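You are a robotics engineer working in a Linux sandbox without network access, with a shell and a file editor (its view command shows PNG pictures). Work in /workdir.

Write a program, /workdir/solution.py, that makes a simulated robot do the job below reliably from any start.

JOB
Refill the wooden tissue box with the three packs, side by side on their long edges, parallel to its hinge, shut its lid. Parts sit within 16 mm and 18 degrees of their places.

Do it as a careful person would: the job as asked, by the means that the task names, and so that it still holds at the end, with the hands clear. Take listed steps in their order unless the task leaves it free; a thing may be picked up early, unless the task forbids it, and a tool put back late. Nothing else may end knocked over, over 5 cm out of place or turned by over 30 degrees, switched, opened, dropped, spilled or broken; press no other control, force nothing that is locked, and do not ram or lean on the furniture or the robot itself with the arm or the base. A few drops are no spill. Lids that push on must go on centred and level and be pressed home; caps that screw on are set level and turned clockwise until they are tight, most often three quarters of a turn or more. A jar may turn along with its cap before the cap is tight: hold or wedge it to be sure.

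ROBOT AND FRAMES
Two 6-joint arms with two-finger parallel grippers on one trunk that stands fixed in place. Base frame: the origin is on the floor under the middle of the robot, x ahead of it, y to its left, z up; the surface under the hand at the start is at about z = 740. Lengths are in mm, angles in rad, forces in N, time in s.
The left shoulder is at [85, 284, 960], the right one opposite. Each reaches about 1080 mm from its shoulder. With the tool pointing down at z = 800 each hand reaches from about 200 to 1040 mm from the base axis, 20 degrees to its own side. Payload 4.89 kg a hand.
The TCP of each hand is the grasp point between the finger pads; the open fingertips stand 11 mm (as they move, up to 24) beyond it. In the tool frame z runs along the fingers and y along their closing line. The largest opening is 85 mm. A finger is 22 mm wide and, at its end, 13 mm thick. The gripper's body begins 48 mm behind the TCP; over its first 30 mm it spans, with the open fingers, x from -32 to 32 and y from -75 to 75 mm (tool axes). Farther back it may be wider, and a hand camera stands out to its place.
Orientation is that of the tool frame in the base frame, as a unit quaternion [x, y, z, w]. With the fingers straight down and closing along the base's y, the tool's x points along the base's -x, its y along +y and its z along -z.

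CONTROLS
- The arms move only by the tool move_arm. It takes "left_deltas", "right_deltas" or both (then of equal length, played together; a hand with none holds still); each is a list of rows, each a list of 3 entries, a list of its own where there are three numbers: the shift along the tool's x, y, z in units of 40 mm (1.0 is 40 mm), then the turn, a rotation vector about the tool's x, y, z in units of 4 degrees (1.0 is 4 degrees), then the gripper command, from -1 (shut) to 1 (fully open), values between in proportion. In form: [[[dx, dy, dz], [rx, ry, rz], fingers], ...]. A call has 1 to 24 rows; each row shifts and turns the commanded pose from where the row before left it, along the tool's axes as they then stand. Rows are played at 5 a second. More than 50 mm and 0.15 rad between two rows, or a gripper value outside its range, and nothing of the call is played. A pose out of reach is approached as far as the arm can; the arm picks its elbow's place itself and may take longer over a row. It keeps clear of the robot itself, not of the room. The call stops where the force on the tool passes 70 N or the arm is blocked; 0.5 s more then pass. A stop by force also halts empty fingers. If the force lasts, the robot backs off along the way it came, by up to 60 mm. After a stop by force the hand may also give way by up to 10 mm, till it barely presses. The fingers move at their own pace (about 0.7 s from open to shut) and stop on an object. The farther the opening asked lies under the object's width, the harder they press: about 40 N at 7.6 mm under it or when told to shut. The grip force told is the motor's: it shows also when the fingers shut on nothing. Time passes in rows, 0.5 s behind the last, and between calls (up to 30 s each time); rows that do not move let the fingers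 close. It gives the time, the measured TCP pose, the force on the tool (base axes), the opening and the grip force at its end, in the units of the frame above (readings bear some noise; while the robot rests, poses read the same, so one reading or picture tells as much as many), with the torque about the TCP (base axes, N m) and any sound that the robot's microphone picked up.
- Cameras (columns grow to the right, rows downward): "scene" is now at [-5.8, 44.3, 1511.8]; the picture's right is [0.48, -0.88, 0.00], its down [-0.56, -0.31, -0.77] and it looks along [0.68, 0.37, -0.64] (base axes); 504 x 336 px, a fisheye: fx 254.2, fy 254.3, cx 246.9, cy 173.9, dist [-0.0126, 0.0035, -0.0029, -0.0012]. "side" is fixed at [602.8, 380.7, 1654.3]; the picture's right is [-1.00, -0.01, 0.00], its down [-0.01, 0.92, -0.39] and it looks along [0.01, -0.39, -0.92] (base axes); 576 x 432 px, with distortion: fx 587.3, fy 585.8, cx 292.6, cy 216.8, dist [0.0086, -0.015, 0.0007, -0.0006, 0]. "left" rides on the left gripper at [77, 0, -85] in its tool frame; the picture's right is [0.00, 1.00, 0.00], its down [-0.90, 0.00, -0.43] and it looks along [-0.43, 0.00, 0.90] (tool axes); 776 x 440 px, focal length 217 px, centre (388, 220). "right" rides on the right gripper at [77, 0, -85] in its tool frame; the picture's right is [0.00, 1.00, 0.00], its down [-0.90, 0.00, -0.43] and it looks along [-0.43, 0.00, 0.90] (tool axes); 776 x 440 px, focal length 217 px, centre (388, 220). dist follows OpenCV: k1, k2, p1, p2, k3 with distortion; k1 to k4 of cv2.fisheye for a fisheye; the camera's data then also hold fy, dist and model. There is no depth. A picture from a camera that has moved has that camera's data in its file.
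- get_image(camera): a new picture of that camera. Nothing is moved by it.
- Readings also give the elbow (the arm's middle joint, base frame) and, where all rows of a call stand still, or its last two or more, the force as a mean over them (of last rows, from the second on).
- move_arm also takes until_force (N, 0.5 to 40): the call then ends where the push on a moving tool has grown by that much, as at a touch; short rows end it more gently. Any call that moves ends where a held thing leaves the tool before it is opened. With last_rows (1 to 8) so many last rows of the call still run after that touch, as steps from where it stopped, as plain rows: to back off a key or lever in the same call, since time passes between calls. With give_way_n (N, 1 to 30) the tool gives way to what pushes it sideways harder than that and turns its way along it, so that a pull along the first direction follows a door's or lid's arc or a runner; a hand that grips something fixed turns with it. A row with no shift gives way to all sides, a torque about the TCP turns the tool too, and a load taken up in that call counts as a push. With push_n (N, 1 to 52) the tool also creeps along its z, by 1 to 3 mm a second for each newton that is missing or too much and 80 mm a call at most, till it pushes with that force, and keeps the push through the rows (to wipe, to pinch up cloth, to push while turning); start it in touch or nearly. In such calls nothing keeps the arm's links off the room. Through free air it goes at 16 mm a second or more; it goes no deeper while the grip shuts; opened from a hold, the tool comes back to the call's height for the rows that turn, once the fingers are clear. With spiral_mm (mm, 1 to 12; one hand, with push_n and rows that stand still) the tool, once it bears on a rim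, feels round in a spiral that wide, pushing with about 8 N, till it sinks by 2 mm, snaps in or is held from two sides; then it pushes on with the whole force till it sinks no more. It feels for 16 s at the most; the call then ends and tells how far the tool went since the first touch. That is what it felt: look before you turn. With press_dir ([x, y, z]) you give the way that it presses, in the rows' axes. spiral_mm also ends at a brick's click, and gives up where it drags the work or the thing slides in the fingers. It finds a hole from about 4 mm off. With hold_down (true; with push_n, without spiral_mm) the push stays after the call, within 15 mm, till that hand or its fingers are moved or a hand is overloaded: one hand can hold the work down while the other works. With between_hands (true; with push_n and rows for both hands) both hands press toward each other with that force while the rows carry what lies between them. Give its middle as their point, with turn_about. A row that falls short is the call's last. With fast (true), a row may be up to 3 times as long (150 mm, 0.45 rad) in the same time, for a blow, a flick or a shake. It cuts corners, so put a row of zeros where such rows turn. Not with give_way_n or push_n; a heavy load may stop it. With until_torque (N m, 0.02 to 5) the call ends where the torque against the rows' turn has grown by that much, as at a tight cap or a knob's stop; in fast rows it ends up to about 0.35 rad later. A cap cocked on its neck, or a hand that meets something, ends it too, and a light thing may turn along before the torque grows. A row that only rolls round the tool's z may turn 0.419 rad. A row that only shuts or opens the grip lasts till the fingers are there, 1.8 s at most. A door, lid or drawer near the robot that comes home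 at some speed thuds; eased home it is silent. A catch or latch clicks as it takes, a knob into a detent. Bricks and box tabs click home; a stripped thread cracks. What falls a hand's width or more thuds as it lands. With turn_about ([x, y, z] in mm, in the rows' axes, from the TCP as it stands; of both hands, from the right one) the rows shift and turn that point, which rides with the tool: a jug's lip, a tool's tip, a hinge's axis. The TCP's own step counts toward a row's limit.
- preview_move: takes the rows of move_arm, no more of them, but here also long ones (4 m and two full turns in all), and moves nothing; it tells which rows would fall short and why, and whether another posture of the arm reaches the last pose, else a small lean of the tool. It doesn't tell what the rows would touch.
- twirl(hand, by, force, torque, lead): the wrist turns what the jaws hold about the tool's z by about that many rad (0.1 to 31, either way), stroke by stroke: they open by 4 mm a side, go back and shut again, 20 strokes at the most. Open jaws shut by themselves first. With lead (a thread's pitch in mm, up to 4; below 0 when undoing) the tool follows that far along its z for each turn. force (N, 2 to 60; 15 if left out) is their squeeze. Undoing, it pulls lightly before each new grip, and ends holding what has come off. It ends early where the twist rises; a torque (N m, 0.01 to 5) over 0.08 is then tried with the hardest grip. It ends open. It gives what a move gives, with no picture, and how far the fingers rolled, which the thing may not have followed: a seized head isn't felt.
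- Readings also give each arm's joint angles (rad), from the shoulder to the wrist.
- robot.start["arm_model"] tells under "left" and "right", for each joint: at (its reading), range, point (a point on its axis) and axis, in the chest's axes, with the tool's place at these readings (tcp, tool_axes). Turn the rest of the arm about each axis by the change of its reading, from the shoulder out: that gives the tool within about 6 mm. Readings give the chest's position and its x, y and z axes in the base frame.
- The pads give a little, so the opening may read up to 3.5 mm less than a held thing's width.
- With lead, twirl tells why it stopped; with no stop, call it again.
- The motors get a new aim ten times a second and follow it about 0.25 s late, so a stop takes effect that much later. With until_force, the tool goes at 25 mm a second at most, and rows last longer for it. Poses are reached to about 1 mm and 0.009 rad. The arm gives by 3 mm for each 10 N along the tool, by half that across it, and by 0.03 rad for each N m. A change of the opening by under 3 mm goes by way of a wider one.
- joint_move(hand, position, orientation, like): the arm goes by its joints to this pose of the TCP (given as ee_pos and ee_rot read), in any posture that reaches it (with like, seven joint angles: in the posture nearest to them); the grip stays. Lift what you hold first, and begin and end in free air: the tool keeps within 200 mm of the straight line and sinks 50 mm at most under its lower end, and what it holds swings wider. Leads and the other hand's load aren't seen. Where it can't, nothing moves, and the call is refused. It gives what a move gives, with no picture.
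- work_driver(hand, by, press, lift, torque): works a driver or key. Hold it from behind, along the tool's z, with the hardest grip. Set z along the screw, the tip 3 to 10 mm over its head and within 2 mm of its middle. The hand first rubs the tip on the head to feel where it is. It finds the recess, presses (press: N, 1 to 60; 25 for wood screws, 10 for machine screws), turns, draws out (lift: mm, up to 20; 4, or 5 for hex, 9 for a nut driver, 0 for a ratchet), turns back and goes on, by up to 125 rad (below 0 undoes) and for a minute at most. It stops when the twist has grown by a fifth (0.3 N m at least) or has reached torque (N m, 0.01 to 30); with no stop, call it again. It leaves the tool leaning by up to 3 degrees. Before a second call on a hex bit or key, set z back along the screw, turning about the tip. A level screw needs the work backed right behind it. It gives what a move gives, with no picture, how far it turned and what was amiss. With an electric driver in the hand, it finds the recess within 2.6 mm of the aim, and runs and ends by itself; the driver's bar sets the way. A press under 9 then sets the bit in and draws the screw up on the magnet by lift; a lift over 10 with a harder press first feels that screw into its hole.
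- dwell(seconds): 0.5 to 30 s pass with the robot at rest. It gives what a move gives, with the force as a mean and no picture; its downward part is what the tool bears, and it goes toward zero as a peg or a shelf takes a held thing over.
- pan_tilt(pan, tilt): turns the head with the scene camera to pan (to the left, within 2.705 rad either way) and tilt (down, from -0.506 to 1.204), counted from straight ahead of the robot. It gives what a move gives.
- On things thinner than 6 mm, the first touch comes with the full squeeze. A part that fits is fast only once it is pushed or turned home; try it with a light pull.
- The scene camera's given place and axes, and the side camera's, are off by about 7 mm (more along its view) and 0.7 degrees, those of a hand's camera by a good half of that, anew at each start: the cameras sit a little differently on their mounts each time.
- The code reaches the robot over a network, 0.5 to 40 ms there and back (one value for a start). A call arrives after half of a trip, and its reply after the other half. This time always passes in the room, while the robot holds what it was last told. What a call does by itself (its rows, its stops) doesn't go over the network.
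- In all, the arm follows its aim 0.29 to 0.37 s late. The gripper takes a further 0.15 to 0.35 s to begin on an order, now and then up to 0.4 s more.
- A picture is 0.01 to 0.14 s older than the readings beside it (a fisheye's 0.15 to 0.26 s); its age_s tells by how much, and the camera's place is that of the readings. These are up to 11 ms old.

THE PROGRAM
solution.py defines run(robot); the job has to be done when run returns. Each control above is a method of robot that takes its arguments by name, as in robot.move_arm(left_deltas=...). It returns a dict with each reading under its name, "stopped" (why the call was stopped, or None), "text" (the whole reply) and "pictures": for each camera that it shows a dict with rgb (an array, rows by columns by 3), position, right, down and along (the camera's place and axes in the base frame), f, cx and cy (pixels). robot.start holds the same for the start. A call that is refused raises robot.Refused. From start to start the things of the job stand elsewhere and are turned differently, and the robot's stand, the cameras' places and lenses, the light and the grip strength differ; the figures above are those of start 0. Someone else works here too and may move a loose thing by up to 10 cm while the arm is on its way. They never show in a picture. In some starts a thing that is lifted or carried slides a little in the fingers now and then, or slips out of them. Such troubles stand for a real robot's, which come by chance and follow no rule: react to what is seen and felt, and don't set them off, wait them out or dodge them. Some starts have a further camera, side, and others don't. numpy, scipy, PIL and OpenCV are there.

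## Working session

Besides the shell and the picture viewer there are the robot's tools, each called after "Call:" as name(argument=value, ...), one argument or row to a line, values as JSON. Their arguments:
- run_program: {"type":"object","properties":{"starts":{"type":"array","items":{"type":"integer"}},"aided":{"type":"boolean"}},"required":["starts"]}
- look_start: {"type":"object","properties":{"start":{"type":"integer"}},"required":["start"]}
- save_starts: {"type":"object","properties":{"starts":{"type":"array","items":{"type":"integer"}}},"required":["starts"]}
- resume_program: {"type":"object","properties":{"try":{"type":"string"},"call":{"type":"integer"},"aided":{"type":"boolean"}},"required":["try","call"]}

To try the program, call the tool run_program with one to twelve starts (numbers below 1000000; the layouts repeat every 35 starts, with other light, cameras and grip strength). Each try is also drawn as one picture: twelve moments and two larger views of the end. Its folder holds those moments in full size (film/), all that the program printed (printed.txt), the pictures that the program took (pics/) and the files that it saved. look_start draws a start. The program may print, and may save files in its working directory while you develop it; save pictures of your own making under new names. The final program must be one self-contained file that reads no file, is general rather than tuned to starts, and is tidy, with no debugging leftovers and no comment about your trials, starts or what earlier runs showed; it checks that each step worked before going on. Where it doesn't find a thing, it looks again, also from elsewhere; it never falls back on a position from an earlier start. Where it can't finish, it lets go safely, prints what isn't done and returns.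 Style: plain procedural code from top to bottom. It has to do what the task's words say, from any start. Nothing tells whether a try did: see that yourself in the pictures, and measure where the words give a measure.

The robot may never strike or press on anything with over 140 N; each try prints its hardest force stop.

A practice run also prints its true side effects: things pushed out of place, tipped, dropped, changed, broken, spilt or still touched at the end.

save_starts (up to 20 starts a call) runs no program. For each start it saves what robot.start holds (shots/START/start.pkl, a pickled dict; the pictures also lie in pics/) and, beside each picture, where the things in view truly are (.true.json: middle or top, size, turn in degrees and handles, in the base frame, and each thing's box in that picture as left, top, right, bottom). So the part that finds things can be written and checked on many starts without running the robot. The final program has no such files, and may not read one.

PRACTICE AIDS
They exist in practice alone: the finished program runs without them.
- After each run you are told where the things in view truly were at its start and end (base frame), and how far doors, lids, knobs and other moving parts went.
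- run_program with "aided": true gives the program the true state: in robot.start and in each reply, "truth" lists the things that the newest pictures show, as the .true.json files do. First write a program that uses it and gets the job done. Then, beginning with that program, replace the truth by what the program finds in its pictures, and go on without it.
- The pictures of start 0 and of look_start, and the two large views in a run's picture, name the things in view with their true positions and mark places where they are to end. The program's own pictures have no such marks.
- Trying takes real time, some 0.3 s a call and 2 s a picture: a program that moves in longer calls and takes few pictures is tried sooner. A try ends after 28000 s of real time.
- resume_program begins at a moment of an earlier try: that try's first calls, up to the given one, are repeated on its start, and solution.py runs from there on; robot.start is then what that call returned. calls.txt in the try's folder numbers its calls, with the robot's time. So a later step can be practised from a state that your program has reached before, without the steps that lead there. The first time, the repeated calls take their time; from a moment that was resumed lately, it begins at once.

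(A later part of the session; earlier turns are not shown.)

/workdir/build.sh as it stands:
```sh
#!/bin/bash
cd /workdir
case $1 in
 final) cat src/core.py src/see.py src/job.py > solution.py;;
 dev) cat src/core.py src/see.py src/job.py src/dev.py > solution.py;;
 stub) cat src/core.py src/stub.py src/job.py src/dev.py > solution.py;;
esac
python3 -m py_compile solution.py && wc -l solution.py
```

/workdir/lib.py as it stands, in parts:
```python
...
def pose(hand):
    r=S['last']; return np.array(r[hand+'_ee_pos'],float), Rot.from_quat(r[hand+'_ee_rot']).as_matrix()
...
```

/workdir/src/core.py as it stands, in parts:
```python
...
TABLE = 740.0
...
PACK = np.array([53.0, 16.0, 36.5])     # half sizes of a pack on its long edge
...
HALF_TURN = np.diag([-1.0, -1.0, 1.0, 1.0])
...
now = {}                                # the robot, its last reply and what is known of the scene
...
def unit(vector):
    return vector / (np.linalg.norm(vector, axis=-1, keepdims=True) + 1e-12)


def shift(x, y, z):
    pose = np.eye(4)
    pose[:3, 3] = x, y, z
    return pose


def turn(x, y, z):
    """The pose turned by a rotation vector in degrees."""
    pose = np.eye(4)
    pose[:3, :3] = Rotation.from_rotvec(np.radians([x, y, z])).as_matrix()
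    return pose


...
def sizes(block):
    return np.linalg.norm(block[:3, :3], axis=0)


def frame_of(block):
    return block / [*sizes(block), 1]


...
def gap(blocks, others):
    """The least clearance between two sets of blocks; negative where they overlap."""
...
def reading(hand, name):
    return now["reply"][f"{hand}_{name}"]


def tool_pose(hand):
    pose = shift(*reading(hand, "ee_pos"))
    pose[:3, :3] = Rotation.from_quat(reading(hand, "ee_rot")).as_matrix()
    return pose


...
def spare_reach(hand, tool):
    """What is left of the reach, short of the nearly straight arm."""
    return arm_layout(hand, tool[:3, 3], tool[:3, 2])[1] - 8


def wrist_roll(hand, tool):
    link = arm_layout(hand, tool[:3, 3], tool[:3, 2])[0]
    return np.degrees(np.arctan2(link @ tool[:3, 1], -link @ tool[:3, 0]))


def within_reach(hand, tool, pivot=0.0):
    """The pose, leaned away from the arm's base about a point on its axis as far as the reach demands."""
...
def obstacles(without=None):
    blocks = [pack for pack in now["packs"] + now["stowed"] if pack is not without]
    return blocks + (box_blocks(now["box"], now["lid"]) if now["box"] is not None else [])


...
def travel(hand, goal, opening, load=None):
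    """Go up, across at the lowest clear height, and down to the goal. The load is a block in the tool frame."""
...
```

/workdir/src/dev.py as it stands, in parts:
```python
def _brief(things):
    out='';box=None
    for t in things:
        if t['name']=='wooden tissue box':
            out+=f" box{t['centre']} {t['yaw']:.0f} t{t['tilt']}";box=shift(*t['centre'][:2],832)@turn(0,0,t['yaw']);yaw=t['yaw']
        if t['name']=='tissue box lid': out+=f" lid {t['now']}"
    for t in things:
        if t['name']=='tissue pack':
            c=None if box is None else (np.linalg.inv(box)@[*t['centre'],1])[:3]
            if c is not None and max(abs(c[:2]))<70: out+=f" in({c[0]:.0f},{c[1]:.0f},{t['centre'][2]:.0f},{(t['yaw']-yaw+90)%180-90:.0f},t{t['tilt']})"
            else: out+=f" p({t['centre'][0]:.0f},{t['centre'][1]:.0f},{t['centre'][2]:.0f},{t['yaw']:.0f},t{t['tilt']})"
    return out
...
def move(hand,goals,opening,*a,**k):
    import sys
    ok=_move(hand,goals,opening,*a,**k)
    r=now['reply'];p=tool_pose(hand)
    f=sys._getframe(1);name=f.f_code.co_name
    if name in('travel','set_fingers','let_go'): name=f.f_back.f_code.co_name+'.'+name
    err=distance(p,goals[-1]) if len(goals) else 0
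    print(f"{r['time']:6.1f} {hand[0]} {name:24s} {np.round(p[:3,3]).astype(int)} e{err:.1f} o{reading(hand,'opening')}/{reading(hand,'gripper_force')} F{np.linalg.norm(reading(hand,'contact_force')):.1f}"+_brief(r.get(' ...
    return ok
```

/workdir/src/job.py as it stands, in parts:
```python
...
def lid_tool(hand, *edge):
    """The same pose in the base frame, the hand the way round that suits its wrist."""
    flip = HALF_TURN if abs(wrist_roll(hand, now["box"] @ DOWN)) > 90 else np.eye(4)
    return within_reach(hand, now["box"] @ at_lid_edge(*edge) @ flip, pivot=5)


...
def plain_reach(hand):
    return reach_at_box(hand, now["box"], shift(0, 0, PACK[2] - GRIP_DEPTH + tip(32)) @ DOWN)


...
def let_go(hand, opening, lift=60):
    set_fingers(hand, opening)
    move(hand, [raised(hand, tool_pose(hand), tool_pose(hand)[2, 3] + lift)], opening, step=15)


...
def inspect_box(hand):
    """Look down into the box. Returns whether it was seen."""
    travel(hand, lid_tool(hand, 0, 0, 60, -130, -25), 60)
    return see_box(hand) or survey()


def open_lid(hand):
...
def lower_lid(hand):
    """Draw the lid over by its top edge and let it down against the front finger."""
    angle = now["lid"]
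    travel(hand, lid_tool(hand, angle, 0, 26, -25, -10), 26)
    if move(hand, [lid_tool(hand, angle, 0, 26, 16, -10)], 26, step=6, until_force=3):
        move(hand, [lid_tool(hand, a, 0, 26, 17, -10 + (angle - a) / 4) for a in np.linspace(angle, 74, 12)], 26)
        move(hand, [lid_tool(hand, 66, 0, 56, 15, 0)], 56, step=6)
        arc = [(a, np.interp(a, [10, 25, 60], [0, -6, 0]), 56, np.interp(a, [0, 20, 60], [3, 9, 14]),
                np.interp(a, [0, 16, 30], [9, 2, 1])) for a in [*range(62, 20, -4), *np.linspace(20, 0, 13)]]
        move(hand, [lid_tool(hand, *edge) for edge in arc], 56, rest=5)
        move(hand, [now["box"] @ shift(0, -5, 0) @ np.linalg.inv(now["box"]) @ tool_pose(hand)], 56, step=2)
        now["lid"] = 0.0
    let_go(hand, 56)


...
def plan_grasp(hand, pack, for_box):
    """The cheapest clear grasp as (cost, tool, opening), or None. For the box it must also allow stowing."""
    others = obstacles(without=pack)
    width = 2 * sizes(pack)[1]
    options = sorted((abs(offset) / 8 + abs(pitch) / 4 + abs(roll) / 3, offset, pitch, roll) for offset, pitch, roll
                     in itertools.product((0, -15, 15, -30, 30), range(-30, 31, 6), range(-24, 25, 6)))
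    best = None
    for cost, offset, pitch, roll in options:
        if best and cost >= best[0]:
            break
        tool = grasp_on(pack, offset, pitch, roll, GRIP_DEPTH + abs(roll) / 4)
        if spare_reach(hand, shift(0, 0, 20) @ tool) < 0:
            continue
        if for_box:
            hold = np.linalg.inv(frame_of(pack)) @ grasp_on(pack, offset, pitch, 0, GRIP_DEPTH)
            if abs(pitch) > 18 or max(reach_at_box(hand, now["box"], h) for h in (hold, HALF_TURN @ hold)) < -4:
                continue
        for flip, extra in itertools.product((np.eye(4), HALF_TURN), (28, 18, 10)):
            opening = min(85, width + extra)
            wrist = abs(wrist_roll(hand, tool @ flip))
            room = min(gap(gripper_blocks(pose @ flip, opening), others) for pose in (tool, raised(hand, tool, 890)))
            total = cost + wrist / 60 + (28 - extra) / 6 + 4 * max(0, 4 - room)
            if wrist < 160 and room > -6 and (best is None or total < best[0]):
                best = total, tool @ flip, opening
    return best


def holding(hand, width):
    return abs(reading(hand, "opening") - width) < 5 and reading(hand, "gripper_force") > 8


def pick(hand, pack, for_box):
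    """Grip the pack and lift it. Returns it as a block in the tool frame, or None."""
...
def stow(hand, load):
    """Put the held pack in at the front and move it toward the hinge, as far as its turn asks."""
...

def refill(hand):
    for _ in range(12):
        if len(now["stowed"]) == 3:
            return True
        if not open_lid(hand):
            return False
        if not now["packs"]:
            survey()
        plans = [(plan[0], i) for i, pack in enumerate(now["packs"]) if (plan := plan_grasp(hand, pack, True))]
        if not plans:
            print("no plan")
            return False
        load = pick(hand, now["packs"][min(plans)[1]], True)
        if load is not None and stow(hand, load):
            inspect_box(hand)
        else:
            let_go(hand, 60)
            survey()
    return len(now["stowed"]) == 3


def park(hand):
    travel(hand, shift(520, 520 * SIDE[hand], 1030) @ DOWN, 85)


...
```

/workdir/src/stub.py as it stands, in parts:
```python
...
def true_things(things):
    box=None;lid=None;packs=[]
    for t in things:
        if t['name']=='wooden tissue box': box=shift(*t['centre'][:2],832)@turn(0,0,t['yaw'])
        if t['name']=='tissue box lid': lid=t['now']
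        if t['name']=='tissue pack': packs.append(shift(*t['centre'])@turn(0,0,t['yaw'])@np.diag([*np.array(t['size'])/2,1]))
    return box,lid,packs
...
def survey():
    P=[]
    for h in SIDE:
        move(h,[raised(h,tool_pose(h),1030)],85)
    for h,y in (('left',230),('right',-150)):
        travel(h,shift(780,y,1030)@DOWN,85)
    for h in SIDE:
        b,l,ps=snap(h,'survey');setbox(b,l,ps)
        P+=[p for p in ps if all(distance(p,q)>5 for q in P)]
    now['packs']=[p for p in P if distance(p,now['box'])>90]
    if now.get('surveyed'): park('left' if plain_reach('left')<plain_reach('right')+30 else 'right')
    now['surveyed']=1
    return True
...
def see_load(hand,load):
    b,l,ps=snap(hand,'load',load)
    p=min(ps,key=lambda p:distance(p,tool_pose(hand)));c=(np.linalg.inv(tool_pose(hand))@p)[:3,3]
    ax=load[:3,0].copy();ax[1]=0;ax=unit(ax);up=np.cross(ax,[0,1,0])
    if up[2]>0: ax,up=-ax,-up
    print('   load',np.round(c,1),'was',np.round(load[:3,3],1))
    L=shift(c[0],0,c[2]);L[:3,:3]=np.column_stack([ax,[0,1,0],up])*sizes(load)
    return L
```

```bash
cd /workdir
python3 - <<'E'
s=open('src/job.py').read()
s=s.replace('''lid_tool(hand, a, 0, 26, 17, -10 + (angle - a) / 4) for a in np.linspace(angle, 74, 12)], 26)
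        move(hand, [lid_tool(hand, 66, 0, 56, 15, 0)], 56, step=6)''','''lid_tool(hand, a, 0, 22, 17, -10 + (angle - a) / 5) for a in np.linspace(angle, 62, 14)], 22)
        move(hand, [lid_tool(hand, 60, 0, 56, 15, 0)], 56, step=6)''').replace("range(62, 20, -4)","range(56, 20, -4)")
s=s.replace("if abs(pitch) > 18 or max(","if abs(pitch) > 18 or abs(roll) > 6 or max(")
a=s.index('def refill');b=s.index('def park')
s=s[:a]+'''def set_down(hand, load, target):
    """Stand the held pack on the table at the target pose."""
    hold = np.linalg.inv(frame_of(load))
    tool = min((target @ hold, target @ HALF_TURN @ hold),
               key=lambda t: abs(wrist_roll(hand, t)) / 10 + 50 * (abs(wrist_roll(hand, t)) > 160)
               + max(0, 20 - spare_reach(hand, t)))
    width = 2 * sizes(load)[1]
    travel(hand, within_reach(hand, shift(0, 0, 95) @ tool), width - 7, load)
    move(hand, [shift(0, 0, 25) @ tool], width - 7, step=15)
    move(hand, [shift(0, 0, -8) @ tool], width - 7, step=4, until_force=3)
    now["packs"].append(tool_pose(hand) @ load)
    let_go(hand, min(85, width + 22))


def free_spot():
    spots = [shift(x, y, TABLE + PACK[2]) @ turn(0, 0, yaw) for x in range(700, 820, 20) for y in range(-150, 200, 20) for yaw in (0, 90)]
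    block = np.diag([*PACK + [15, 45, 0], 1])
    free = [s for s in spots if gap([s @ block], obstacles() + now.get("tray", [])) > 10]
    return min(free, key=lambda s: np.hypot(s[0, 3] - 720, s[1, 3]))


def use(hand):
    other, = set(SIDE) - {hand}
    if abs(tool_pose(other)[1, 3]) < 480:
        park(other)


def refill(hand):
    for _ in range(12):
        if len(now["stowed"]) == 3:
            return True
        if now["lid"] <= 99:
            use(hand)
        if not open_lid(hand):
            return False
        if not now["packs"]:
            survey()
        plans = [(plan[0] + 30 * (not for_box) + 2 * (h != hand), i, h, for_box) for i, pack in enumerate(now["packs"])
                 for h in SIDE for for_box in (True, False) if (plan := plan_grasp(h, pack, for_box))]
        if not plans:
            print("no plan")
            return False
        _, i, h, for_box = min(plans)
        print("plan", min(plans))
        use(h)
        load = pick(h, now["packs"][i], for_box)
        if load is not None and for_box and stow(h, load):
            inspect_box(h)
        elif load is not None and holding(h, 32):
            set_down(h, load, free_spot())
        else:
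            let_go(h, 60)
            survey()
    return len(now["stowed"]) == 3


'''+s[b:]
s=s.replace("    refill(hand)\n    shut_lid","    refill(hand)\n    use(hand)\n    shut_lid")
open('src/job.py','w').write(s)
s=open('src/stub.py').read()
s=s[:s.index("    ax=load[:3,0]")]+'''    if np.linalg.norm(c-load[:3,3])>3: print('   load',np.round(c,1),'was',np.round(load[:3,3],1))
    L=load.copy();L[:3,3]=c
    if abs(c[1])<1.5 and reading(hand,'opening')<32.6:
        ax=load[:3,0].copy();ax[1]=0;ax=unit(ax);up=np.cross(ax,[0,1,0])
        if up[2]>0: ax,up=-ax,-up
        L[:3,:3]=np.column_stack([ax,[0,1,0],up])*sizes(load)
    return L
'''
s=s.replace("        if t['name']=='tissue box lid'","        if t['name']=='blue stock tray': now['tray']=[shift(*t['centre'])@turn(0,0,t['yaw'])@np.diag([70,105,30,1])]\n        if t['name']=='tissue box lid'")
s=s.replace("    if now.get('surveyed'): park('left' if plain_reach('left')<plain_reach('right')+30 else 'right')\n","")
open('src/stub.py','w').write(s)
s=open('src/dev.py').read()
s=s.replace('''box{t['centre']} {t['yaw']:.0f} t{t['tilt']}''','''box({t['centre'][0]:.0f},{t['centre'][1]:.0f},{t['centre'][2]:.0f},{t['yaw']:.0f},t{t['tilt']})''')
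s=s.replace("""    print(f"{r['time']:6.1f}""","""    with open('log.txt','a') as fh: print(f"{r['time']:6.1f}""").replace("'STOP '+r['stopped'][:70],r.get('heard',''))","'STOP '+r['stopped'][11:70],r.get('heard',''),file=fh)")
s+='''_print=print
def print(*a,**k):
    if 'file' in k: return _print(*a,**k)
    _print(*a)
    with open('log.txt','a') as fh: _print(*a,file=fh)
'''
open('src/dev.py','w').write(s)
E
./build.sh stub
```

```text
656 solution.py
```

Call:
run_program(
  starts=[1,2,3,5,6,7],
  aided=true,
)

```text
start 1: the program ran to its end; ended at 172 s after 92 calls; force stops 0; side effects: none; picture: runs/016_start1/film.png
truly, at the start (base frame, mm): wooden tissue box middle [792.0, -107.0, 786.0], turned -116.0 degrees; tissue pack middle [715.0, 109.0, 780.0], turned -87.0 degrees; tissue pack middle [781.0, 112.0, 780.0], turned -87.0 degrees; tissue pack middle [865.0, 103.0, 780.0], turned 94.0 degrees; red checked tea towel middle [790.0, 438.0, 759.0]; tissue box lid middle [788.0, -105.0, 829.0], turned to -0.0 degrees (shut 0.0, open 104.0); blue stock tray middle [781.0, 112.0, 748.0], turned -88.0 degrees
truly, at the end (base frame, mm): wooden tissue box middle [802.0, -111.0, 786.0], turned -116.0 degrees; tissue pack middle [833.0, -128.0, 781.0], turned -116.0 degrees; tissue pack middle [805.0, -111.0, 781.0], turned -116.0 degrees; tissue pack middle [773.0, -94.0, 781.0], turned 64.0 degrees; red checked tea towel middle [790.0, 438.0, 759.0]; yellow dish cloth middle [846.0, -514.0, 762.0]; bamboo linen crate middle [850.0, -540.0, 765.0], turned -90.0 degrees
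truly, parts that move: tissue box lid turns from 0 (shut) to 104 (open) degrees: -0 at the start, -0 to 104 on the way, -0 at the end
plan (np.float64(2.7205399541440625), 0, 'right', True)
plan (np.float64(1.0863084721411904), 0, 'right', True)
plan (np.float64(3.223601123666863), 0, 'left', True)

start 2: the program ran to its end; ended at 178 s after 92 calls; force stops 0; side effects: none; picture: runs/016_start2/film.png
truly, at the start (base frame, mm): wooden tissue box middle [745.0, -174.0, 786.0], turned -175.0 degrees; tissue pack middle [678.0, 51.0, 780.0], turned -81.0 degrees; tissue pack middle [743.0, 61.0, 780.0], turned -81.0 degrees; tissue pack middle [934.0, 29.0, 776.0], turned -56.0 degrees; red checked tea towel middle [740.0, 388.0, 759.0]; tissue box lid middle [745.0, -170.0, 829.0], turned to -0.0 degrees (shut 0.0, open 104.0); pale divider middle [953.0, 260.0, 774.0], turned -90.0 degrees; dark end board middle [985.0, 260.0, 782.0], turned -90.0 degrees; board stand middle [985.0, 260.0, 752.0], turned -90.0 degrees; dark end board middle [1017.0, 260.0, 782.0], turned -90.0 degrees; blue stock tray middle [743.0, 61.0, 748.0], turned -81.0 degrees
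truly, at the end (base frame, mm): wooden tissue box middle [749.0, -183.0, 786.0], turned -174.0 degrees; tissue pack middle [753.0, -219.0, 781.0], turned -174.0 degrees; tissue pack middle [750.0, -187.0, 781.0], turned -174.0 degrees; tissue pack middle [746.0, -151.0, 781.0], turned 7.0 degrees; red checked tea towel middle [740.0, 388.0, 759.0]; yellow dish cloth middle [796.0, -564.0, 762.0]; bamboo linen crate middle [800.0, -590.0, 765.0], turned -90.0 degrees
truly, parts that move: tissue box lid turns from 0 (shut) to 104 (open) degrees: -0 at the start, -0 to 104 on the way, -0 at the end
plan (np.float64(2.8603024480894446), 0, 'right', True)
plan (np.float64(1.2179260454987113), 0, 'right', True)
plan (np.float64(7.195680124646702), 0, 'left', True)

start 3: the program ran to its end; ended at 770 s after 493 calls; force stops 0; side effects: tissue pack on the floor; picture: runs/016_start3/film.png
truly, at the start (base frame, mm): wooden tissue box middle [882.0, -151.0, 786.0], turned 76.0 degrees; tissue pack middle [828.0, -16.0, 776.0], turned 151.0 degrees; tissue pack middle [905.0, 120.0, 780.0], turned -90.0 degrees; tissue pack middle [942.0, 250.0, 776.0], turned 0.0 degrees; tissue box lid middle [886.0, -152.0, 829.0], turned to -0.0 degrees (shut 0.0, open 104.0)
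truly, at the end (base frame, mm): wooden tissue box middle [823.0, -113.0, 786.0], turned 107.0 degrees; tissue pack middle [858.0, -107.0, 781.0], turned -74.0 degrees; tissue pack middle [666.0, 31.0, 36.0], turned -179.0 degrees; tissue pack middle [808.0, -113.0, 781.0], turned 105.0 degrees
truly, parts that move: tissue box lid turns from 0 (shut) to 104 (open) degrees: -0 at the start, -0 to 104 on the way, -0 at the end
plan (np.float64(2.685242996282296), 0, 'right', True)
plan (np.float64(32.03883524007136), 1, 'left', False)
plan (np.float64(0.3633642982100745), 1, 'right', True)
   load [ 1.2  0.2 48.6] was [ 0.7  0.3 43.2]
plan (np.float64(0.3633371892714966), 1, 'right', True)
PACK MOVED 5.807178581856887
   load [ 0.9  0.5 49.6] was [-0.   0.4 44.7]
plan (np.float64(0.3672259989717902), 1, 'right', True)
PACK MOVED 6.854507068181675
plan (np.float64(0.36422362748742293), 1, 'right', True)
PACK MOVED 7.364530838800591
   load [ 0.7 -0.1 51.6] was [ 1.2  0.2 44.3]
plan (np.float64(0.362100219136427), 1, 'right', True)
PACK MOVED 11.90987404926506
plan (np.float64(0.35962146349819), 1, 'right', True)
PACK MOVED 10.710033194822648
plan (np.float64(0.3616776165298024), 1, 'right', True)
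PACK MOVED 7.643552342069105
   load [ 0.1 -0.1 47.5] was [-0.2 -0.4 44.2]
plan (np.float64(0.36852372249985643), 1, 'right', True)
PACK MOVED 3.361547262794143
   load [-0.8 -0.5 56. ] was [ 0.1  0.1 44. ]
plan (np.float64(0.3651023558914164), 1, 'right', True)
plan (np.float64(7.896404867402524), 0, 'left', True)
   load [ 8.  -0.2 33.4] was [11.   0.1 43.4]
   load [ 5.2 -0.1 23.7] was [ 8.  -0.2 33.4]
   load [ 2.6 -0.1 16.7] was [ 5.2 -0.1 23.7]
   load [ 1.9 -0.2 13.3] was [ 2.6 -0.1 16.7]

start 5: the program ran to its end; ended at 701 s after 496 calls; force stops 0; side effects: none; picture: runs/016_start5/film.png
truly, at the start (base frame, mm): wooden tissue box middle [799.0, -207.0, 786.0], turned -56.0 degrees; tissue pack middle [720.0, 40.0, 776.0], turned -8.0 degrees; tissue pack middle [802.0, 159.0, 780.0], turned -69.0 degrees; tissue pack middle [923.0, -41.0, 776.0], turned -179.0 degrees; tissue box lid middle [795.0, -209.0, 829.0], turned to -0.0 degrees (shut 0.0, open 104.0); blue stock tray middle [802.0, 159.0, 748.0], turned -69.0 degrees; yellow dish cloth middle [846.0, -464.0, 762.0]
truly, at the end (base frame, mm): wooden tissue box middle [815.0, -199.0, 786.0], turned -56.0 degrees; tissue pack middle [821.0, -195.0, 781.0], turned -56.0 degrees; tissue pack middle [721.0, -32.0, 776.0], turned 180.0 degrees; tissue pack middle [790.0, -213.0, 781.0], turned 124.0 degrees; red checked tea towel middle [790.0, 488.0, 759.0]; yellow dish cloth middle [846.0, -464.0, 762.0]; bamboo linen crate middle [850.0, -490.0, 765.0], turned -90.0 degrees
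truly, parts that move: tissue box lid turns from 0 (shut) to 104 (open) degrees: -0 at the start, -0 to 104 on the way, -0 at the end
plan (np.float64(0.5547854627490117), 0, 'right', True)
   load [ 0.3 -0.  46.3] was [-0.   0.4 41.7]
plan (np.float64(3.2510696680854076), 1, 'right', True)
   load [ 6.9  0.5 44. ] was [ 7.1 -3.  44.7]
plan (np.float64(4.876869589686978), 0, 'right', True)
   load [ 4.1  0.4 45. ] was [ 3.5  0.5 40.9]
plan (np.float64(0.3431379742276457), 0, 'right', True)
PACK MOVED 9.199339916182801
   load [ 0.7  1.1 55.4] was [ 0.3  1.2 42.9]
plan (np.float64(0.33787222549023876), 0, 'right', True)
plan (np.float64(0.3409990577865295), 0, 'right', True)
   load [ 1.1 -0.2 48.4] was [ 1.5 -0.  43.6]
plan (np.float64(0.3419681540456735), 0, 'right', True)
PACK MOVED 5.734512832999917
plan (np.float64(0.3373214182004864), 0, 'right', True)
PACK MOVED 3.157429827178923
   load [ 0.9 -0.4 45.3] was [ 1.4 -0.3 41.6]
plan (np.float64(0.34739845242122297), 0, 'right', True)
   load [ 0.  -0.5 53.8] was [-0.4  0.6 43.6]
plan (np.float64(0.34632651862843783), 0, 'right', True)
plan (np.float64(0.3388214005272566), 0, 'right', True)
plan (np.float64(0.3437390697673051), 0, 'right', True)

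start 6: the program ran to its end; ended at 225 s after 121 calls; force stops 0; side effects: none; picture: runs/016_start6/film.png
truly, at the start (base frame, mm): wooden tissue box middle [752.0, -156.0, 786.0], turned -19.0 degrees; tissue pack middle [671.0, 56.0, 780.0], turned -84.0 degrees; tissue pack middle [761.0, 79.0, 780.0], turned 170.0 degrees; tissue pack middle [926.0, -46.0, 776.0], turned 47.0 degrees; tissue box lid middle [750.0, -160.0, 829.0], turned to -0.0 degrees (shut 0.0, open 104.0); red checked tea towel middle [740.0, 388.0, 759.0]; blue stock tray middle [737.0, 63.0, 748.0], turned -84.0 degrees; yellow dish cloth middle [796.0, -564.0, 762.0]
truly, at the end (base frame, mm): wooden tissue box middle [686.0, -198.0, 786.0], turned -20.0 degrees; tissue pack middle [687.0, -194.0, 781.0], turned 159.0 degrees; tissue pack middle [699.0, -165.0, 781.0], turned 159.0 degrees; tissue pack middle [676.0, -231.0, 781.0], turned -20.0 degrees; red checked tea towel middle [740.0, 388.0, 759.0]; yellow dish cloth middle [796.0, -564.0, 762.0]; bamboo linen crate middle [800.0, -590.0, 765.0], turned -90.0 degrees; tissue box lid middle [684.0, -202.0, 829.0], turned to -0.0 degrees (shut 0.0, open 104.0)
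truly, parts that move: tissue box lid turns from 0 (shut) to 104 (open) degrees: -0 at the start, -0 to 104 on the way, -0 at the end
plan (np.float64(0.6080946859560181), 1, 'right', True)
   load [ 0.8 -0.3 51.9] was [ 1.3 -0.  42.3]
plan (np.float64(1.1340393862538138), 0, 'right', True)
plan (np.float64(3.5500323459740724), 0, 'right', True)
plan (np.float64(3.54585211773745), 0, 'right', True)
   load [10.1 -0.5 48.6] was [ 8.7  0.2 44. ]

start 7: the program ran to its end; ended at 184 s after 92 calls; force stops 0; side effects: none; picture: runs/016_start7/film.png
truly, at the start (base frame, mm): wooden tissue box middle [794.0, -200.0, 786.0], turned 143.0 degrees; tissue pack middle [727.0, 153.0, 780.0], turned -96.0 degrees; tissue pack middle [759.0, -32.0, 776.0], turned 169.0 degrees; tissue pack middle [942.0, 81.0, 776.0], turned -83.0 degrees; tissue box lid middle [797.0, -197.0, 829.0], turned to -0.0 degrees (shut 0.0, open 104.0); red checked tea towel middle [790.0, 488.0, 759.0]; blue stock tray middle [792.0, 147.0, 748.0], turned -96.0 degrees; yellow dish cloth middle [846.0, -464.0, 762.0]; bamboo linen crate middle [850.0, -490.0, 765.0], turned -90.0 degrees
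truly, at the end (base frame, mm): wooden tissue box middle [789.0, -207.0, 786.0], turned 144.0 degrees; tissue pack middle [787.0, -211.0, 781.0], turned 145.0 degrees; tissue pack middle [769.0, -237.0, 781.0], turned 145.0 degrees; tissue pack middle [811.0, -179.0, 781.0], turned -36.0 degrees; red checked tea towel middle [790.0, 488.0, 759.0]; yellow dish cloth middle [846.0, -464.0, 762.0]; bamboo linen crate middle [850.0, -490.0, 765.0], turned -90.0 degrees
truly, parts that move: tissue box lid turns from 0 (shut) to 104 (open) degrees: -0 at the start, -0 to 104 on the way, -0 at the end
plan (np.float64(0.506411945632839), 1, 'right', True)
plan (np.float64(0.8683416757653418), 0, 'right', True)
plan (np.float64(7.733503868000404), 0, 'left', True)
```

```bash
cd /workdir; cat > lg.sh <<'E'
#!/bin/bash
# lg.sh dir [from to] ; drops outside packs unless P=1
if [ -n "$P" ]; then X='s/xxx//'; else X='s/ p([^)]*)//g'; fi
sed "$X; s/  */ /g; s/,t0//g; s/(right hand): //; s/(left hand): //; s/np.float64//g" runs/$1/log.txt | awk -v a=${2:-0} -v b=${3:-99999} '{if($1+0>0) t=$1+0} t>=a && t<=b' | cut -c1-${W:-170}
E
chmod +x lg.sh; P=1 W=220 ./lg.sh 016_start3 10 45 | cut -c1-100;  ./lg.sh 016_start3 60 215
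```

```text
 11.4 l park.travel [ 518 519 1027] e3.5 o85.1/0.2 F0.2 box(882,-151,786,76) lid -0.0 p(828,-16,776,
 16.8 r go_over_lid.travel [ 916 -159 895] e2.6 o56.4/0.1 F0.9 box(882,-151,786,76) lid -0.0 p(828,-
 18.4 r straddle_strip [ 918 -160 856] e1.3 o56.4/0.1 F0.9 box(882,-151,786,76) lid -0.0 p(828,-16,7
 20.1 r straddle_strip [ 920 -162 842] e1.5 o56.1/0.1 F1.3 box(882,-151,786,76) lid -0.0 p(828,-16,7
 21.8 r slide_box [ 912 -164 842] e1.6 o43.0/0.7 F0.8 box(874,-150,786,76) lid -0.0 p(828,-16,776,15
 24.0 r let_go.set_fingers [ 911 -164 842] e0.0 o56.2/0.1 F1.5 box(873,-150,786,76) lid -0.0 p(828,-
 26.1 r slide_box.let_go [ 911 -164 902] e0.2 o56.2/0.1 F0.5 box(873,-150,786,76) lid -0.0 p(828,-16
 27.6 r go_over_lid.travel [ 904 -161 896] e0.9 o56.2/0.0 F0.2 box(873,-150,786,76) lid -0.0 p(828,-
 29.3 r straddle_strip [ 911 -160 856] e1.7 o56.2/0.1 F0.9 box(873,-150,786,76) lid -0.0 p(828,-16,7
 31.5 r straddle_strip [ 914 -159 828] e1.1 o56.2/0.1 F0.7 box(873,-150,786,76) lid -0.0 p(828,-16,7
 33.7 r pinch_lightly.set_fingers [ 914 -159 828] e0.0 o41.1/2.0 F0.7 box(872,-150,786,76) lid -0.0 
 35.1 r pinch_lightly [ 914 -159 828] e0.0 o41.1/1.8 F1.1 box(872,-150,786,76) lid -0.0 p(828,-16,77
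 36.5 r raise_lid [ 912 -160 854] e1.4 o41.1/1.4 F0.6 box(872,-152,786,77) lid 14.6 p(828,-16,776,15
 40.2 r raise_lid [ 893 -154 900] e1.2 o40.5/0.1 F1.3 box(874,-152,786,76) lid 38.7 p(828,-16,776,15
 44.1 r raise_lid [ 853 -144 935] e0.7 o40.5/0.2 F0.9 box(872,-151,786,76) lid 64.0 p(828,-16,776,15
 64.4 r pick.travel [815 -6 886] e3.2 o60.4/0.0 F0.9 box(871,-151,786,76) lid 104.0 
 66.0 r pick [815 -7 851] e1.7 o60.4/0.0 F0.4 box(871,-151,786,76) lid 104.0 
 68.5 r pick [815 -10 818] e1.6 o60.4/0.1 F0.9 box(871,-151,786,76) lid 104.0 
 70.8 r pick.set_fingers [815 -10 819] e0.0 o32.0/14.7 F0.8 box(871,-151,786,76) lid 104.0 
 72.8 r pick [815 -9 916] e1.4 o32.0/14.9 F0.6 box(871,-151,786,76) lid 104.0 
 79.6 r stow.travel [ 888 -170 931] e1.4 o32.0/15.0 F1.9 box(871,-151,786,76) lid 104.0 in(-0,-21,889,0) 
 81.0 r stow [ 886 -170 919] e1.2 o32.0/14.2 F0.2 box(871,-151,786,76) lid 104.0 in(-1,-20,877,0) 
 83.5 r stow [ 885 -168 880] e1.6 o25.3/0.0 F1.5 box(871,-151,786,76) lid 104.0 in(-5,-19,781,1) STOP row 10 the held thing left the tool; the comm 
 85.3 r stow [ 879 -167 850] e0.6 o25.3/0.0 F1.1 box(871,-151,786,76) lid 104.0 in(-5,-19,781,1) 
 86.5 r stow [ 878 -167 846] e12.3 o25.3/0.0 F0.6 box(871,-151,786,76) lid 104.0 in(-5,-19,781,1) STOP row 3 the force on the tool changed by as muc 
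 88.7 r let_go.set_fingers [ 878 -167 846] e0.0 o42.4/0.0 F1.1 box(871,-151,786,76) lid 104.0 in(-4,-17,781,1) 
 90.7 r stow.let_go [ 878 -168 915] e1.1 o42.4/0.1 F0.7 box(871,-151,786,76) lid 104.0 in(-4,-17,781,1) 
 92.9 r inspect_box.travel [ 928 -165 975] e0.5 o60.5/0.0 F0.8 box(871,-151,786,76) lid 104.0 in(-4,-17,781,1) 
plan ((32.03883524007136), 1, 'left', False)
 98.0 r park.travel [ 520 -518 1030] e1.6 o85.1/0.0 F0.4 box(871,-151,786,76) in(-4,-17,781,1) 
 103.0 l pick.travel [942 250 884] e0.7 o60.4/0.1 F0.3 box(871,-151,786,76) lid 104.0 in(-4,-17,781,1) 
 104.6 l pick [942 250 853] e1.5 o60.4/0.0 F0.8 box(871,-151,786,76) lid 104.0 in(-4,-17,781,1) 
 107.0 l pick [942 251 819] e1.1 o60.4/0.0 F0.9 box(871,-151,786,76) lid 104.0 in(-4,-17,781,1) 
 109.4 l pick.set_fingers [942 250 819] e0.0 o32.1/14.2 F1.6 box(871,-151,786,76) lid 104.0 in(-4,-17,781,1) 
 111.4 l pick [942 251 915] e1.0 o32.1/14.3 F0.5 box(871,-151,786,76) lid 104.0 in(-4,-17,781,1) 
 114.7 l set_down.travel [720 -11 909] e4.3 o32.1/15.2 F0.7 box(871,-151,786,76) lid 104.0 in(-4,-17,781,1) 
 116.7 l set_down [720 -9 845] e2.3 o32.1/14.8 F1.6 box(871,-151,786,76) lid 104.0 in(-4,-17,781,1) 
 119.0 l set_down [719 -10 819] e8.5 o32.1/14.7 F0.7 box(871,-151,786,76) lid 104.0 in(-4,-17,781,1) STOP row 9 the force on the tool changed by as much 
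 121.2 l let_go.set_fingers [719 -10 819] e0.0 o54.3/0.2 F0.4 box(871,-151,786,76) lid 104.0 in(-4,-17,781,1) 
 123.2 l set_down.let_go [719 -10 878] e0.5 o54.3/0.1 F0.4 box(871,-151,786,76) lid 104.0 in(-4,-17,781,1) 
plan ((0.3633642982100745), 1, 'right', True)
 128.8 l park.travel [ 524 519 1031] e4.2 o85.1/0.0 F0.8 box(871,-151,786,76) in(-4,-17,781,1) 
 134.0 r pick.travel [717 -11 888] e3.2 o60.1/0.1 F0.3 box(871,-151,786,76) lid 104.0 in(-4,-17,781,1) 
 135.6 r pick [720 -9 851] e1.8 o60.1/0.1 F0.3 box(871,-151,786,76) lid 104.0 in(-4,-17,781,1) 
 138.0 r pick [720 -10 820] e1.1 o60.1/0.0 F0.2 box(871,-151,786,76) lid 104.0 in(-4,-17,781,1) 
 140.4 r pick.set_fingers [720 -10 820] e0.0 o32.0/14.8 F0.5 box(871,-151,786,76) lid 104.0 in(-4,-17,781,1) 
 142.4 r pick [720 -11 915] e1.5 o32.0/14.8 F0.7 box(871,-151,786,76) lid 104.0 in(-4,-17,781,1) 
 149.2 r stow.travel [ 914 -161 934] e2.4 o32.0/15.5 F0.3 box(871,-151,786,76) lid 104.0 in(-4,-17,781,1) in(-0,-44,885,0,t1) 
 load [ 1.2 0.2 48.6] was [ 0.7 0.3 43.2]
 156.5 r stow [ 916 -163 923] e2.8 o32.0/15.3 F0.7 box(871,-151,786,76) lid 104.0 in(-4,-17,781,1) in(1,-47,874,0,t1) 
 157.9 r stow [ 916 -163 912] e61.5 o32.0/14.9 F0.8 box(871,-151,786,76) lid 104.0 in(-4,-17,781,1) in(0,-47,863,0) STOP row 4 the force on the tool changed by as muc 
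 159.3 r stow [ 916 -163 932] e0.5 o32.0/14.4 F0.5 box(871,-151,786,76) lid 104.0 in(-4,-17,781,1) in(1,-47,883,0,t1) 
 160.9 r stow.travel [ 915 -163 938] e0.7 o32.0/14.3 F1.0 box(871,-151,786,76) lid 104.0 in(-4,-17,781,1) in(0,-46,889,0,t2) 
 162.6 r stow [ 915 -163 926] e0.9 o32.0/14.3 F0.9 box(871,-151,786,76) lid 104.0 in(-4,-17,781,1) in(-0,-45,877,0) 
 164.1 r stow [ 915 -163 912] e60.8 o32.0/15.0 F0.5 box(871,-151,786,76) lid 104.0 in(-4,-17,781,1) in(-0,-45,863,0) STOP row 5 the force on the tool changed by as muc 
 165.5 r stow [ 915 -163 932] e0.3 o32.0/14.7 F0.7 box(871,-151,786,76) lid 104.0 in(-4,-17,781,1) in(0,-46,883,0,t1) 
 167.1 r stow.travel [ 915 -164 937] e0.8 o32.0/14.9 F0.9 box(871,-151,786,76) lid 104.0 in(-4,-17,781,1) in(0,-46,888,0,t1) 
 168.5 r stow [ 916 -164 925] e1.0 o32.0/15.2 F0.5 box(871,-151,786,76) lid 104.0 in(-4,-17,781,1) in(0,-46,876,0) 
 170.0 r stow [ 916 -164 912] e70.1 o32.0/14.7 F0.6 box(871,-151,786,76) lid 104.0 in(-4,-17,781,1) in(-1,-47,863,0) STOP row 5 the force on the tool changed by as muc 
 171.4 r stow [ 916 -164 932] e0.9 o32.0/14.9 F0.4 box(871,-151,786,76) lid 104.0 in(-4,-17,781,1) in(0,-47,883,0,t1) 
 173.0 r stow.travel [ 914 -164 938] e0.4 o32.0/14.8 F1.1 box(871,-151,786,76) lid 104.0 in(-4,-17,781,1) in(-0,-45,889,0,t1) 
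 174.5 r stow [ 916 -164 925] e0.5 o32.0/14.8 F1.3 box(871,-151,786,76) lid 104.0 in(-4,-17,781,1) in(0,-46,876,0) 
 176.0 r stow [ 915 -164 912] e69.2 o32.0/15.1 F2.5 box(871,-151,786,76) lid 104.0 in(-4,-17,781,1) in(0,-46,863,0) STOP row 5 the force on the tool changed by as muc 
 177.4 r stow [ 916 -164 932] e1.0 o32.0/14.9 F1.6 box(871,-151,786,76) lid 104.0 in(-4,-17,781,1) in(-1,-48,883,0,t1) 
 179.0 r stow.travel [ 913 -164 937] e1.1 o32.0/15.0 F0.7 box(871,-151,786,76) lid 104.0 in(-4,-17,781,1) in(-0,-45,889,0,t1) 
 180.5 r stow [ 915 -163 925] e0.4 o32.0/15.0 F0.6 box(871,-151,786,76) lid 104.0 in(-4,-17,781,1) in(-0,-45,877,0,t1) 
 182.0 r stow [ 915 -163 912] e61.0 o32.0/14.3 F0.7 box(871,-151,786,76) lid 104.0 in(-4,-17,781,1) in(0,-46,863,0) STOP row 5 the force on the tool changed by as muc 
 183.4 r stow [ 915 -164 932] e0.5 o32.0/15.3 F1.0 box(871,-151,786,76) lid 104.0 in(-4,-17,781,1) in(0,-47,884,0,t1) 
 189.8 r set_down.travel [719 -10 915] e1.8 o32.0/14.5 F0.8 box(871,-151,786,76) lid 104.0 in(-4,-17,781,1) 
 191.8 r set_down [722 -10 844] e2.1 o32.0/15.2 F0.7 box(871,-151,786,76) lid 104.0 in(-4,-17,781,1) 
 193.7 r set_down [721 -10 825] e13.3 o32.0/14.6 F0.4 box(871,-151,786,76) lid 104.0 in(-4,-17,781,1) STOP row 7 the force on the tool changed by as muc 
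 196.1 r let_go.set_fingers [721 -10 825] e0.0 o54.6/0.1 F1.3 box(871,-151,786,76) lid 104.0 in(-4,-17,781,1) 
 198.1 r set_down.let_go [721 -11 885] e0.5 o54.6/0.1 F0.6 box(871,-151,786,76) lid 104.0 in(-4,-17,781,1) 
plan ((0.3633371892714966), 1, 'right', True)
 200.5 r pick.travel [721 -10 890] e1.0 o60.3/0.0 F0.6 box(871,-151,786,76) lid 104.0 in(-4,-17,781,1) 
PACK MOVED 5.807178581856887
 202.1 r pick [719 -8 852] e2.0 o60.3/0.1 F1.2 box(871,-151,786,76) lid 104.0 in(-4,-17,781,1) 
 204.6 r pick [720 -10 821] e1.1 o60.3/0.1 F0.8 box(871,-151,786,76) lid 104.0 in(-4,-17,781,1) 
 206.7 r pick.set_fingers [720 -10 821] e0.0 o32.0/15.3 F2.3 box(871,-151,786,76) lid 104.0 in(-4,-17,781,1) 
 208.7 r pick [721 -10 915] e1.0 o32.0/14.8 F0.6 box(871,-151,786,76) lid 104.0 in(-4,-17,781,1) 
 load [ 0.9 0.5 49.6] was [-0. 0.4 44.7]
```

```bash
cd /workdir; P=1 W=200 ./lg.sh 016_start6 45 185 | grep -v "let_go"
```

```text
 45.4 r pinch_lightly [ 670 -249 828] e0.0 o41.7/3.0 F0.2 box(684,-208,786,-20) lid -0.0 p(671,56,780,-84) p(761,79,780,170) p(926,-46,776,47) 
 46.9 r raise_lid [ 670 -247 854] e1.2 o41.4/2.3 F1.7 box(682,-208,786,-19) lid 14.5 p(671,56,780,-84) p(761,79,780,170) p(926,-46,776,47) 
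 50.6 r raise_lid [ 677 -228 900] e1.0 o40.3/0.3 F1.7 box(682,-209,786,-20) lid 38.6 p(671,56,780,-84) p(761,79,780,170) p(926,-46,776,47) 
 54.6 r raise_lid [ 692 -188 935] e1.2 o40.3/0.2 F1.1 box(683,-207,786,-20) lid 64.2 p(671,56,780,-84) p(761,79,780,170) p(926,-46,776,47) 
 57.6 r raise_lid [ 688 -199 939] e0.7 o20.5/0.2 F0.7 box(683,-207,786,-20) lid 63.1 p(671,56,780,-84) p(761,79,780,170) p(926,-46,776,47) 
 61.2 r raise_lid [ 714 -132 952] e1.6 o20.5/0.0 F0.9 box(683,-207,786,-20) lid 104.0 p(671,56,780,-84) p(761,79,780,170) p(926,-46,776,47) 
 67.9 r inspect_box.travel [ 665 -264 975] e0.9 o60.2/0.0 F1.0 box(683,-207,786,-20) lid 104.0 p(671,56,780,-84) p(761,79,780,170) p(926,-46,776,47) 
plan ((0.6080946859560181), 1, 'right', True)
 72.0 r pick.travel [760 79 890] e2.3 o60.2/0.0 F1.0 box(683,-207,786,-20) lid 104.0 p(671,56,780,-84) p(761,79,780,170) p(926,-46,776,47) 
 73.8 r pick [760 80 856] e1.0 o60.2/0.0 F0.9 box(683,-207,786,-20) lid 104.0 p(671,56,780,-84) p(761,79,780,170) p(926,-46,776,47) 
 76.2 r pick [762 79 822] e1.6 o60.2/0.1 F0.8 box(683,-207,786,-20) lid 104.0 p(671,56,780,-84) p(761,79,780,170) p(926,-46,776,47) 
 78.8 r pick.set_fingers [762 79 823] e0.0 o31.9/23.2 F0.9 box(683,-207,786,-20) lid 104.0 p(671,56,780,-84) p(761,79,781,170) p(926,-46,776,47) 
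 80.9 r pick [763 79 920] e2.2 o31.9/23.5 F0.9 box(683,-207,786,-20) lid 104.0 p(671,56,780,-84) p(762,79,878,170) p(926,-46,776,47) 
 84.8 r stow.travel [ 675 -225 933] e3.5 o31.9/24.0 F1.4 box(683,-207,786,-20) lid 104.0 p(671,56,780,-84) in(-2,-20,881,0,t1) p(926,-46,776,47) 
 load [ 0.8 -0.3 51.9] was [ 1.3 -0. 42.3]
 86.2 r stow [ 678 -225 927] e1.2 o31.9/23.9 F0.4 box(683,-207,786,-20) lid 104.0 p(671,56,780,-84) in(0,-18,876,0,t1) p(926,-46,776,47) 
 88.8 r stow [ 679 -223 890] e1.8 o31.9/24.2 F0.5 box(683,-207,786,-20) lid 104.0 p(671,56,780,-84) in(1,-17,839,0,t1) p(926,-46,776,47) 
 90.6 r stow [ 680 -219 860] e0.5 o31.9/23.8 F1.2 box(683,-207,786,-20) lid 104.0 p(671,56,780,-84) in(0,-1,809,0,t13) p(926,-46,776,47) 
 92.9 r stow [ 680 -219 835] e2.2 o31.9/24.1 F0.9 box(683,-207,786,-20) lid 104.0 p(671,56,780,-84) in(1,-2,785,0,t12) p(926,-46,776,47) STOP row 9 the force on the tool changed by as muc 
 99.2 r inspect_box.travel [ 664 -264 976] e2.1 o60.1/0.1 F0.6 box(683,-207,786,-20) lid 104.0 p(671,56,780,-84) in(0,5,781,0) p(926,-46,776,47) 
plan ((1.1340393862538138), 0, 'right', True)
 104.3 r pick.travel [670 58 887] e2.3 o60.1/0.0 F0.7 box(683,-207,786,-20) lid 104.0 p(671,56,780,-84) in(0,5,781,0) p(926,-46,776,47) 
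 106.0 r pick [671 55 856] e1.3 o60.1/0.1 F1.2 box(683,-207,786,-20) lid 104.0 p(671,56,780,-84) in(0,5,781,0) p(926,-46,776,47) 
 108.5 r pick [671 56 825] e1.7 o60.1/0.1 F0.3 box(683,-207,786,-20) lid 104.0 p(671,56,780,-84) in(0,5,781,0) p(926,-46,776,47) 
 110.7 r pick.set_fingers [671 56 825] e0.0 o32.3/23.8 F0.3 box(683,-207,786,-20) lid 104.0 p(671,56,780,-84) in(0,5,781,0) p(926,-46,776,47) 
 112.7 r pick [671 56 917] e1.5 o31.9/23.7 F0.5 box(683,-207,786,-20) lid 104.0 p(671,56,872,-84) in(0,5,781,0) p(926,-46,776,47) 
 118.3 r stow.travel [ 671 -238 935] e1.5 o31.9/23.8 F0.6 box(683,-207,786,-20) lid 104.0 in(1,-34,890,-1) in(0,5,781,0) p(926,-46,776,47) 
 119.9 r stow [ 670 -238 922] e0.8 o31.9/23.2 F0.5 box(683,-207,786,-20) lid 104.0 in(-2,-34,877,-1) in(0,5,781,0) p(926,-46,776,47) 
 123.9 r stow [ 671 -238 850] e0.7 o31.9/23.7 F1.1 box(683,-207,786,-20) lid 104.0 in(-1,-33,805,-1) in(0,5,781,0) p(926,-46,776,47) 
 127.0 r stow [ 679 -215 839] e0.5 o31.9/23.4 F0.9 box(683,-207,786,-20) lid 104.0 in(-1,-1,794,0,t9) in(1,35,781,0) p(926,-46,776,47) 
 133.4 r inspect_box.travel [ 661 -260 975] e3.2 o59.9/0.1 F1.1 box(683,-207,786,-20) lid 104.0 in(-0,4,781,-1) in(1,36,781,-1) p(926,-46,776,47) 
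plan ((3.5500323459740724), 0, 'right', True)
 137.7 r pick.travel [916 -58 884] e1.2 o59.9/0.1 F1.4 box(683,-207,786,-20) lid 104.0 in(-0,4,781,-1) in(1,36,781,-1) p(926,-46,776,47) 
 139.4 r pick [922 -53 853] e1.8 o59.9/0.1 F1.3 box(683,-207,786,-20) lid 104.0 in(-0,4,781,-1) in(1,36,781,-1) p(926,-46,776,47) 
 141.9 r pick [924 -47 820] e0.8 o59.9/0.1 F0.7 box(683,-207,786,-20) lid 104.0 in(-0,4,781,-1) in(1,36,781,-1) p(926,-46,776,47) 
 144.3 r pick.set_fingers [924 -47 821] e0.0 o31.9/23.5 F0.7 box(683,-207,786,-20) lid 104.0 in(-0,4,781,-1) in(1,36,781,-1) p(926,-46,776,47) 
 146.3 r pick [925 -47 917] e1.0 o31.9/23.6 F1.2 box(683,-207,786,-20) lid 104.0 in(-0,4,781,-1) in(1,36,781,-1) p(926,-45,873,47) 
 148.5 r stow.travel [ 888 -78 1036] e290.5 o25.8/0.1 F0.6 box(683,-207,786,-20) lid 104.0 in(-0,4,781,-1) in(1,36,781,-1) p(930,-41,776,47) STOP row 8 the held thing left the tool; the comma 
 154.2 l survey [ 520 521 1030] e0.0 o85.4/0.1 F1.0 box(683,-207,786,-20) lid 104.0 in(-0,4,781,-1) in(1,36,781,-1) p(930,-41,776,47) 
 156.0 r survey [ 888 -76 1096] e0.0 o85.2/0.0 F1.0 box(683,-207,786,-20) lid 104.0 in(-0,4,781,-1) in(1,36,781,-1) p(930,-41,776,47) 
 159.5 l survey.travel [ 779 230 1030] e1.3 o85.4/0.0 F0.9 box(683,-207,786,-20) lid 104.0 in(-0,4,781,-1) in(1,36,781,-1) p(930,-41,776,47) 
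 162.9 r survey.travel [ 779 -150 1032] e2.4 o85.2/0.1 F0.6 box(683,-207,786,-20) lid 104.0 in(-0,4,781,-1) in(1,36,781,-1) p(930,-41,776,47) 
plan ((3.54585211773745), 0, 'right', True)
 166.7 l park.travel [ 520 519 1029] e1.9 o85.4/0.0 F0.7 box(683,-207,786,-20) lid 104.0 in(-0,4,781,-1) in(1,36,781,-1) p(930,-41,776,47) 
 171.4 r pick.travel [920 -51 883] e2.2 o60.6/0.1 F0.4 box(683,-207,786,-20) lid 104.0 in(-0,4,781,-1) in(1,36,781,-1) p(930,-41,776,47) 
 173.1 r pick [924 -48 852] e1.4 o60.6/0.0 F1.0 box(683,-207,786,-20) lid 104.0 in(-0,4,781,-1) in(1,36,781,-1) p(930,-41,776,47) 
 175.5 r pick [930 -42 822] e1.4 o60.6/0.1 F1.0 box(683,-207,786,-20) lid 104.0 in(-0,4,781,-1) in(1,36,781,-1) p(930,-41,776,47) 
 177.9 r pick.set_fingers [930 -42 822] e0.0 o31.9/23.6 F0.2 box(683,-207,786,-20) lid 104.0 in(-0,4,781,-1) in(1,36,781,-1) p(930,-42,777,47) 
 180.0 r pick [930 -43 915] e1.5 o31.9/23.5 F1.1 box(683,-207,786,-20) lid 104.0 in(-0,4,781,-1) in(1,36,781,-1) p(931,-42,870,47,t1) 
 184.9 r stow.travel [ 669 -240 934] e1.5 o31.9/23.5 F1.1 box(683,-207,786,-20) lid 104.0 in(-0,4,781,-1) in(1,36,781,-1) in(-2,-36,884,0,t1) 
 load [10.1 -0.5 48.6] was [ 8.7 0.2 44. ]
```

```bash
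cd /workdir
python3 -c "
import cv2,numpy as np,pickle
d=pickle.load(open('shots/7/start.pkl','rb'))
im=d['pictures']['right']['rgb'][250:440,60:400,::-1]
im=(255*(im/255.)**.6).astype(np.uint8)
s=5;im=cv2.resize(im,None,fx=s,fy=s,interpolation=cv2.INTER_CUBIC)
for x in range(60,400,20): cv2.line(im,((x-60)*s+2,0),((x-60)*s+2,10),(0,0,255));cv2.putText(im,str(x),((x-60)*s-8,24),0,.45,(0,0,255))
for y in range(250,440,10): cv2.line(im,(0,(y-250)*s+2),(10,(y-250)*s+2),(0,0,255));cv2.putText(im,str(y),(12,(y-250)*s+6),0,.45,(0,0,255))
cv2.imwrite('pics/m.png',im)
M=[]
for k in range(35):
    d=pickle.load(open(f'shots/{k}/start.pkl','rb'))
    for h in ('left','right'): M.append(d['pictures'][h]['rgb'][240:440,:,::-1])
    print(round(d['pictures']['right']['f'],1),d['pictures']['right']['cx'],d['right_opening'],end='; ')
cv2.imwrite('pics/m2.png',np.vstack([np.hstack(M[i:i+2]) for i in range(0,70,12)]))
"
```

```text
217.2 388.0 84.8; 217.2 388.0 85.3; 217.2 388.0 85.3; 217.2 388.0 85.0; 217.2 388.0 85.5; 217.2 388.0 85.3; 217.2 388.0 85.2; 217.2 388.0 85.2; 217.2 388.0 85.2; 217.2 388.0 85.2; 217.2 388.0 85.3; 217.2 388.0 85.2; 217.2 388.0 85.0; 217.2 388.0 85.2; 217.2 388.0 85.2; 217.2 388.0 85.2; 217.2 388.0 85.4; 217.2 388.0 85.4; 217.2 388.0 85.3; 217.2 388.0 85.3; 217.2 388.0 85.1; 217.2 388.0 85.1; 217.2 388.0 85.3; 217.2 388.0 85.1; 217.2 388.0 85.1; 217.2 388.0 85.3; 217.2 388.0 85.1; 217.2 388.0 85.0; 217.2 388.0 85.3; 217.2 388.0 85.3; 217.2 388.0 85.0; 217.2 388.0 85.0; 217.2 388.0 85.0; 217.2 388.0 85.1; 217.2 388.0 85.0; 
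```

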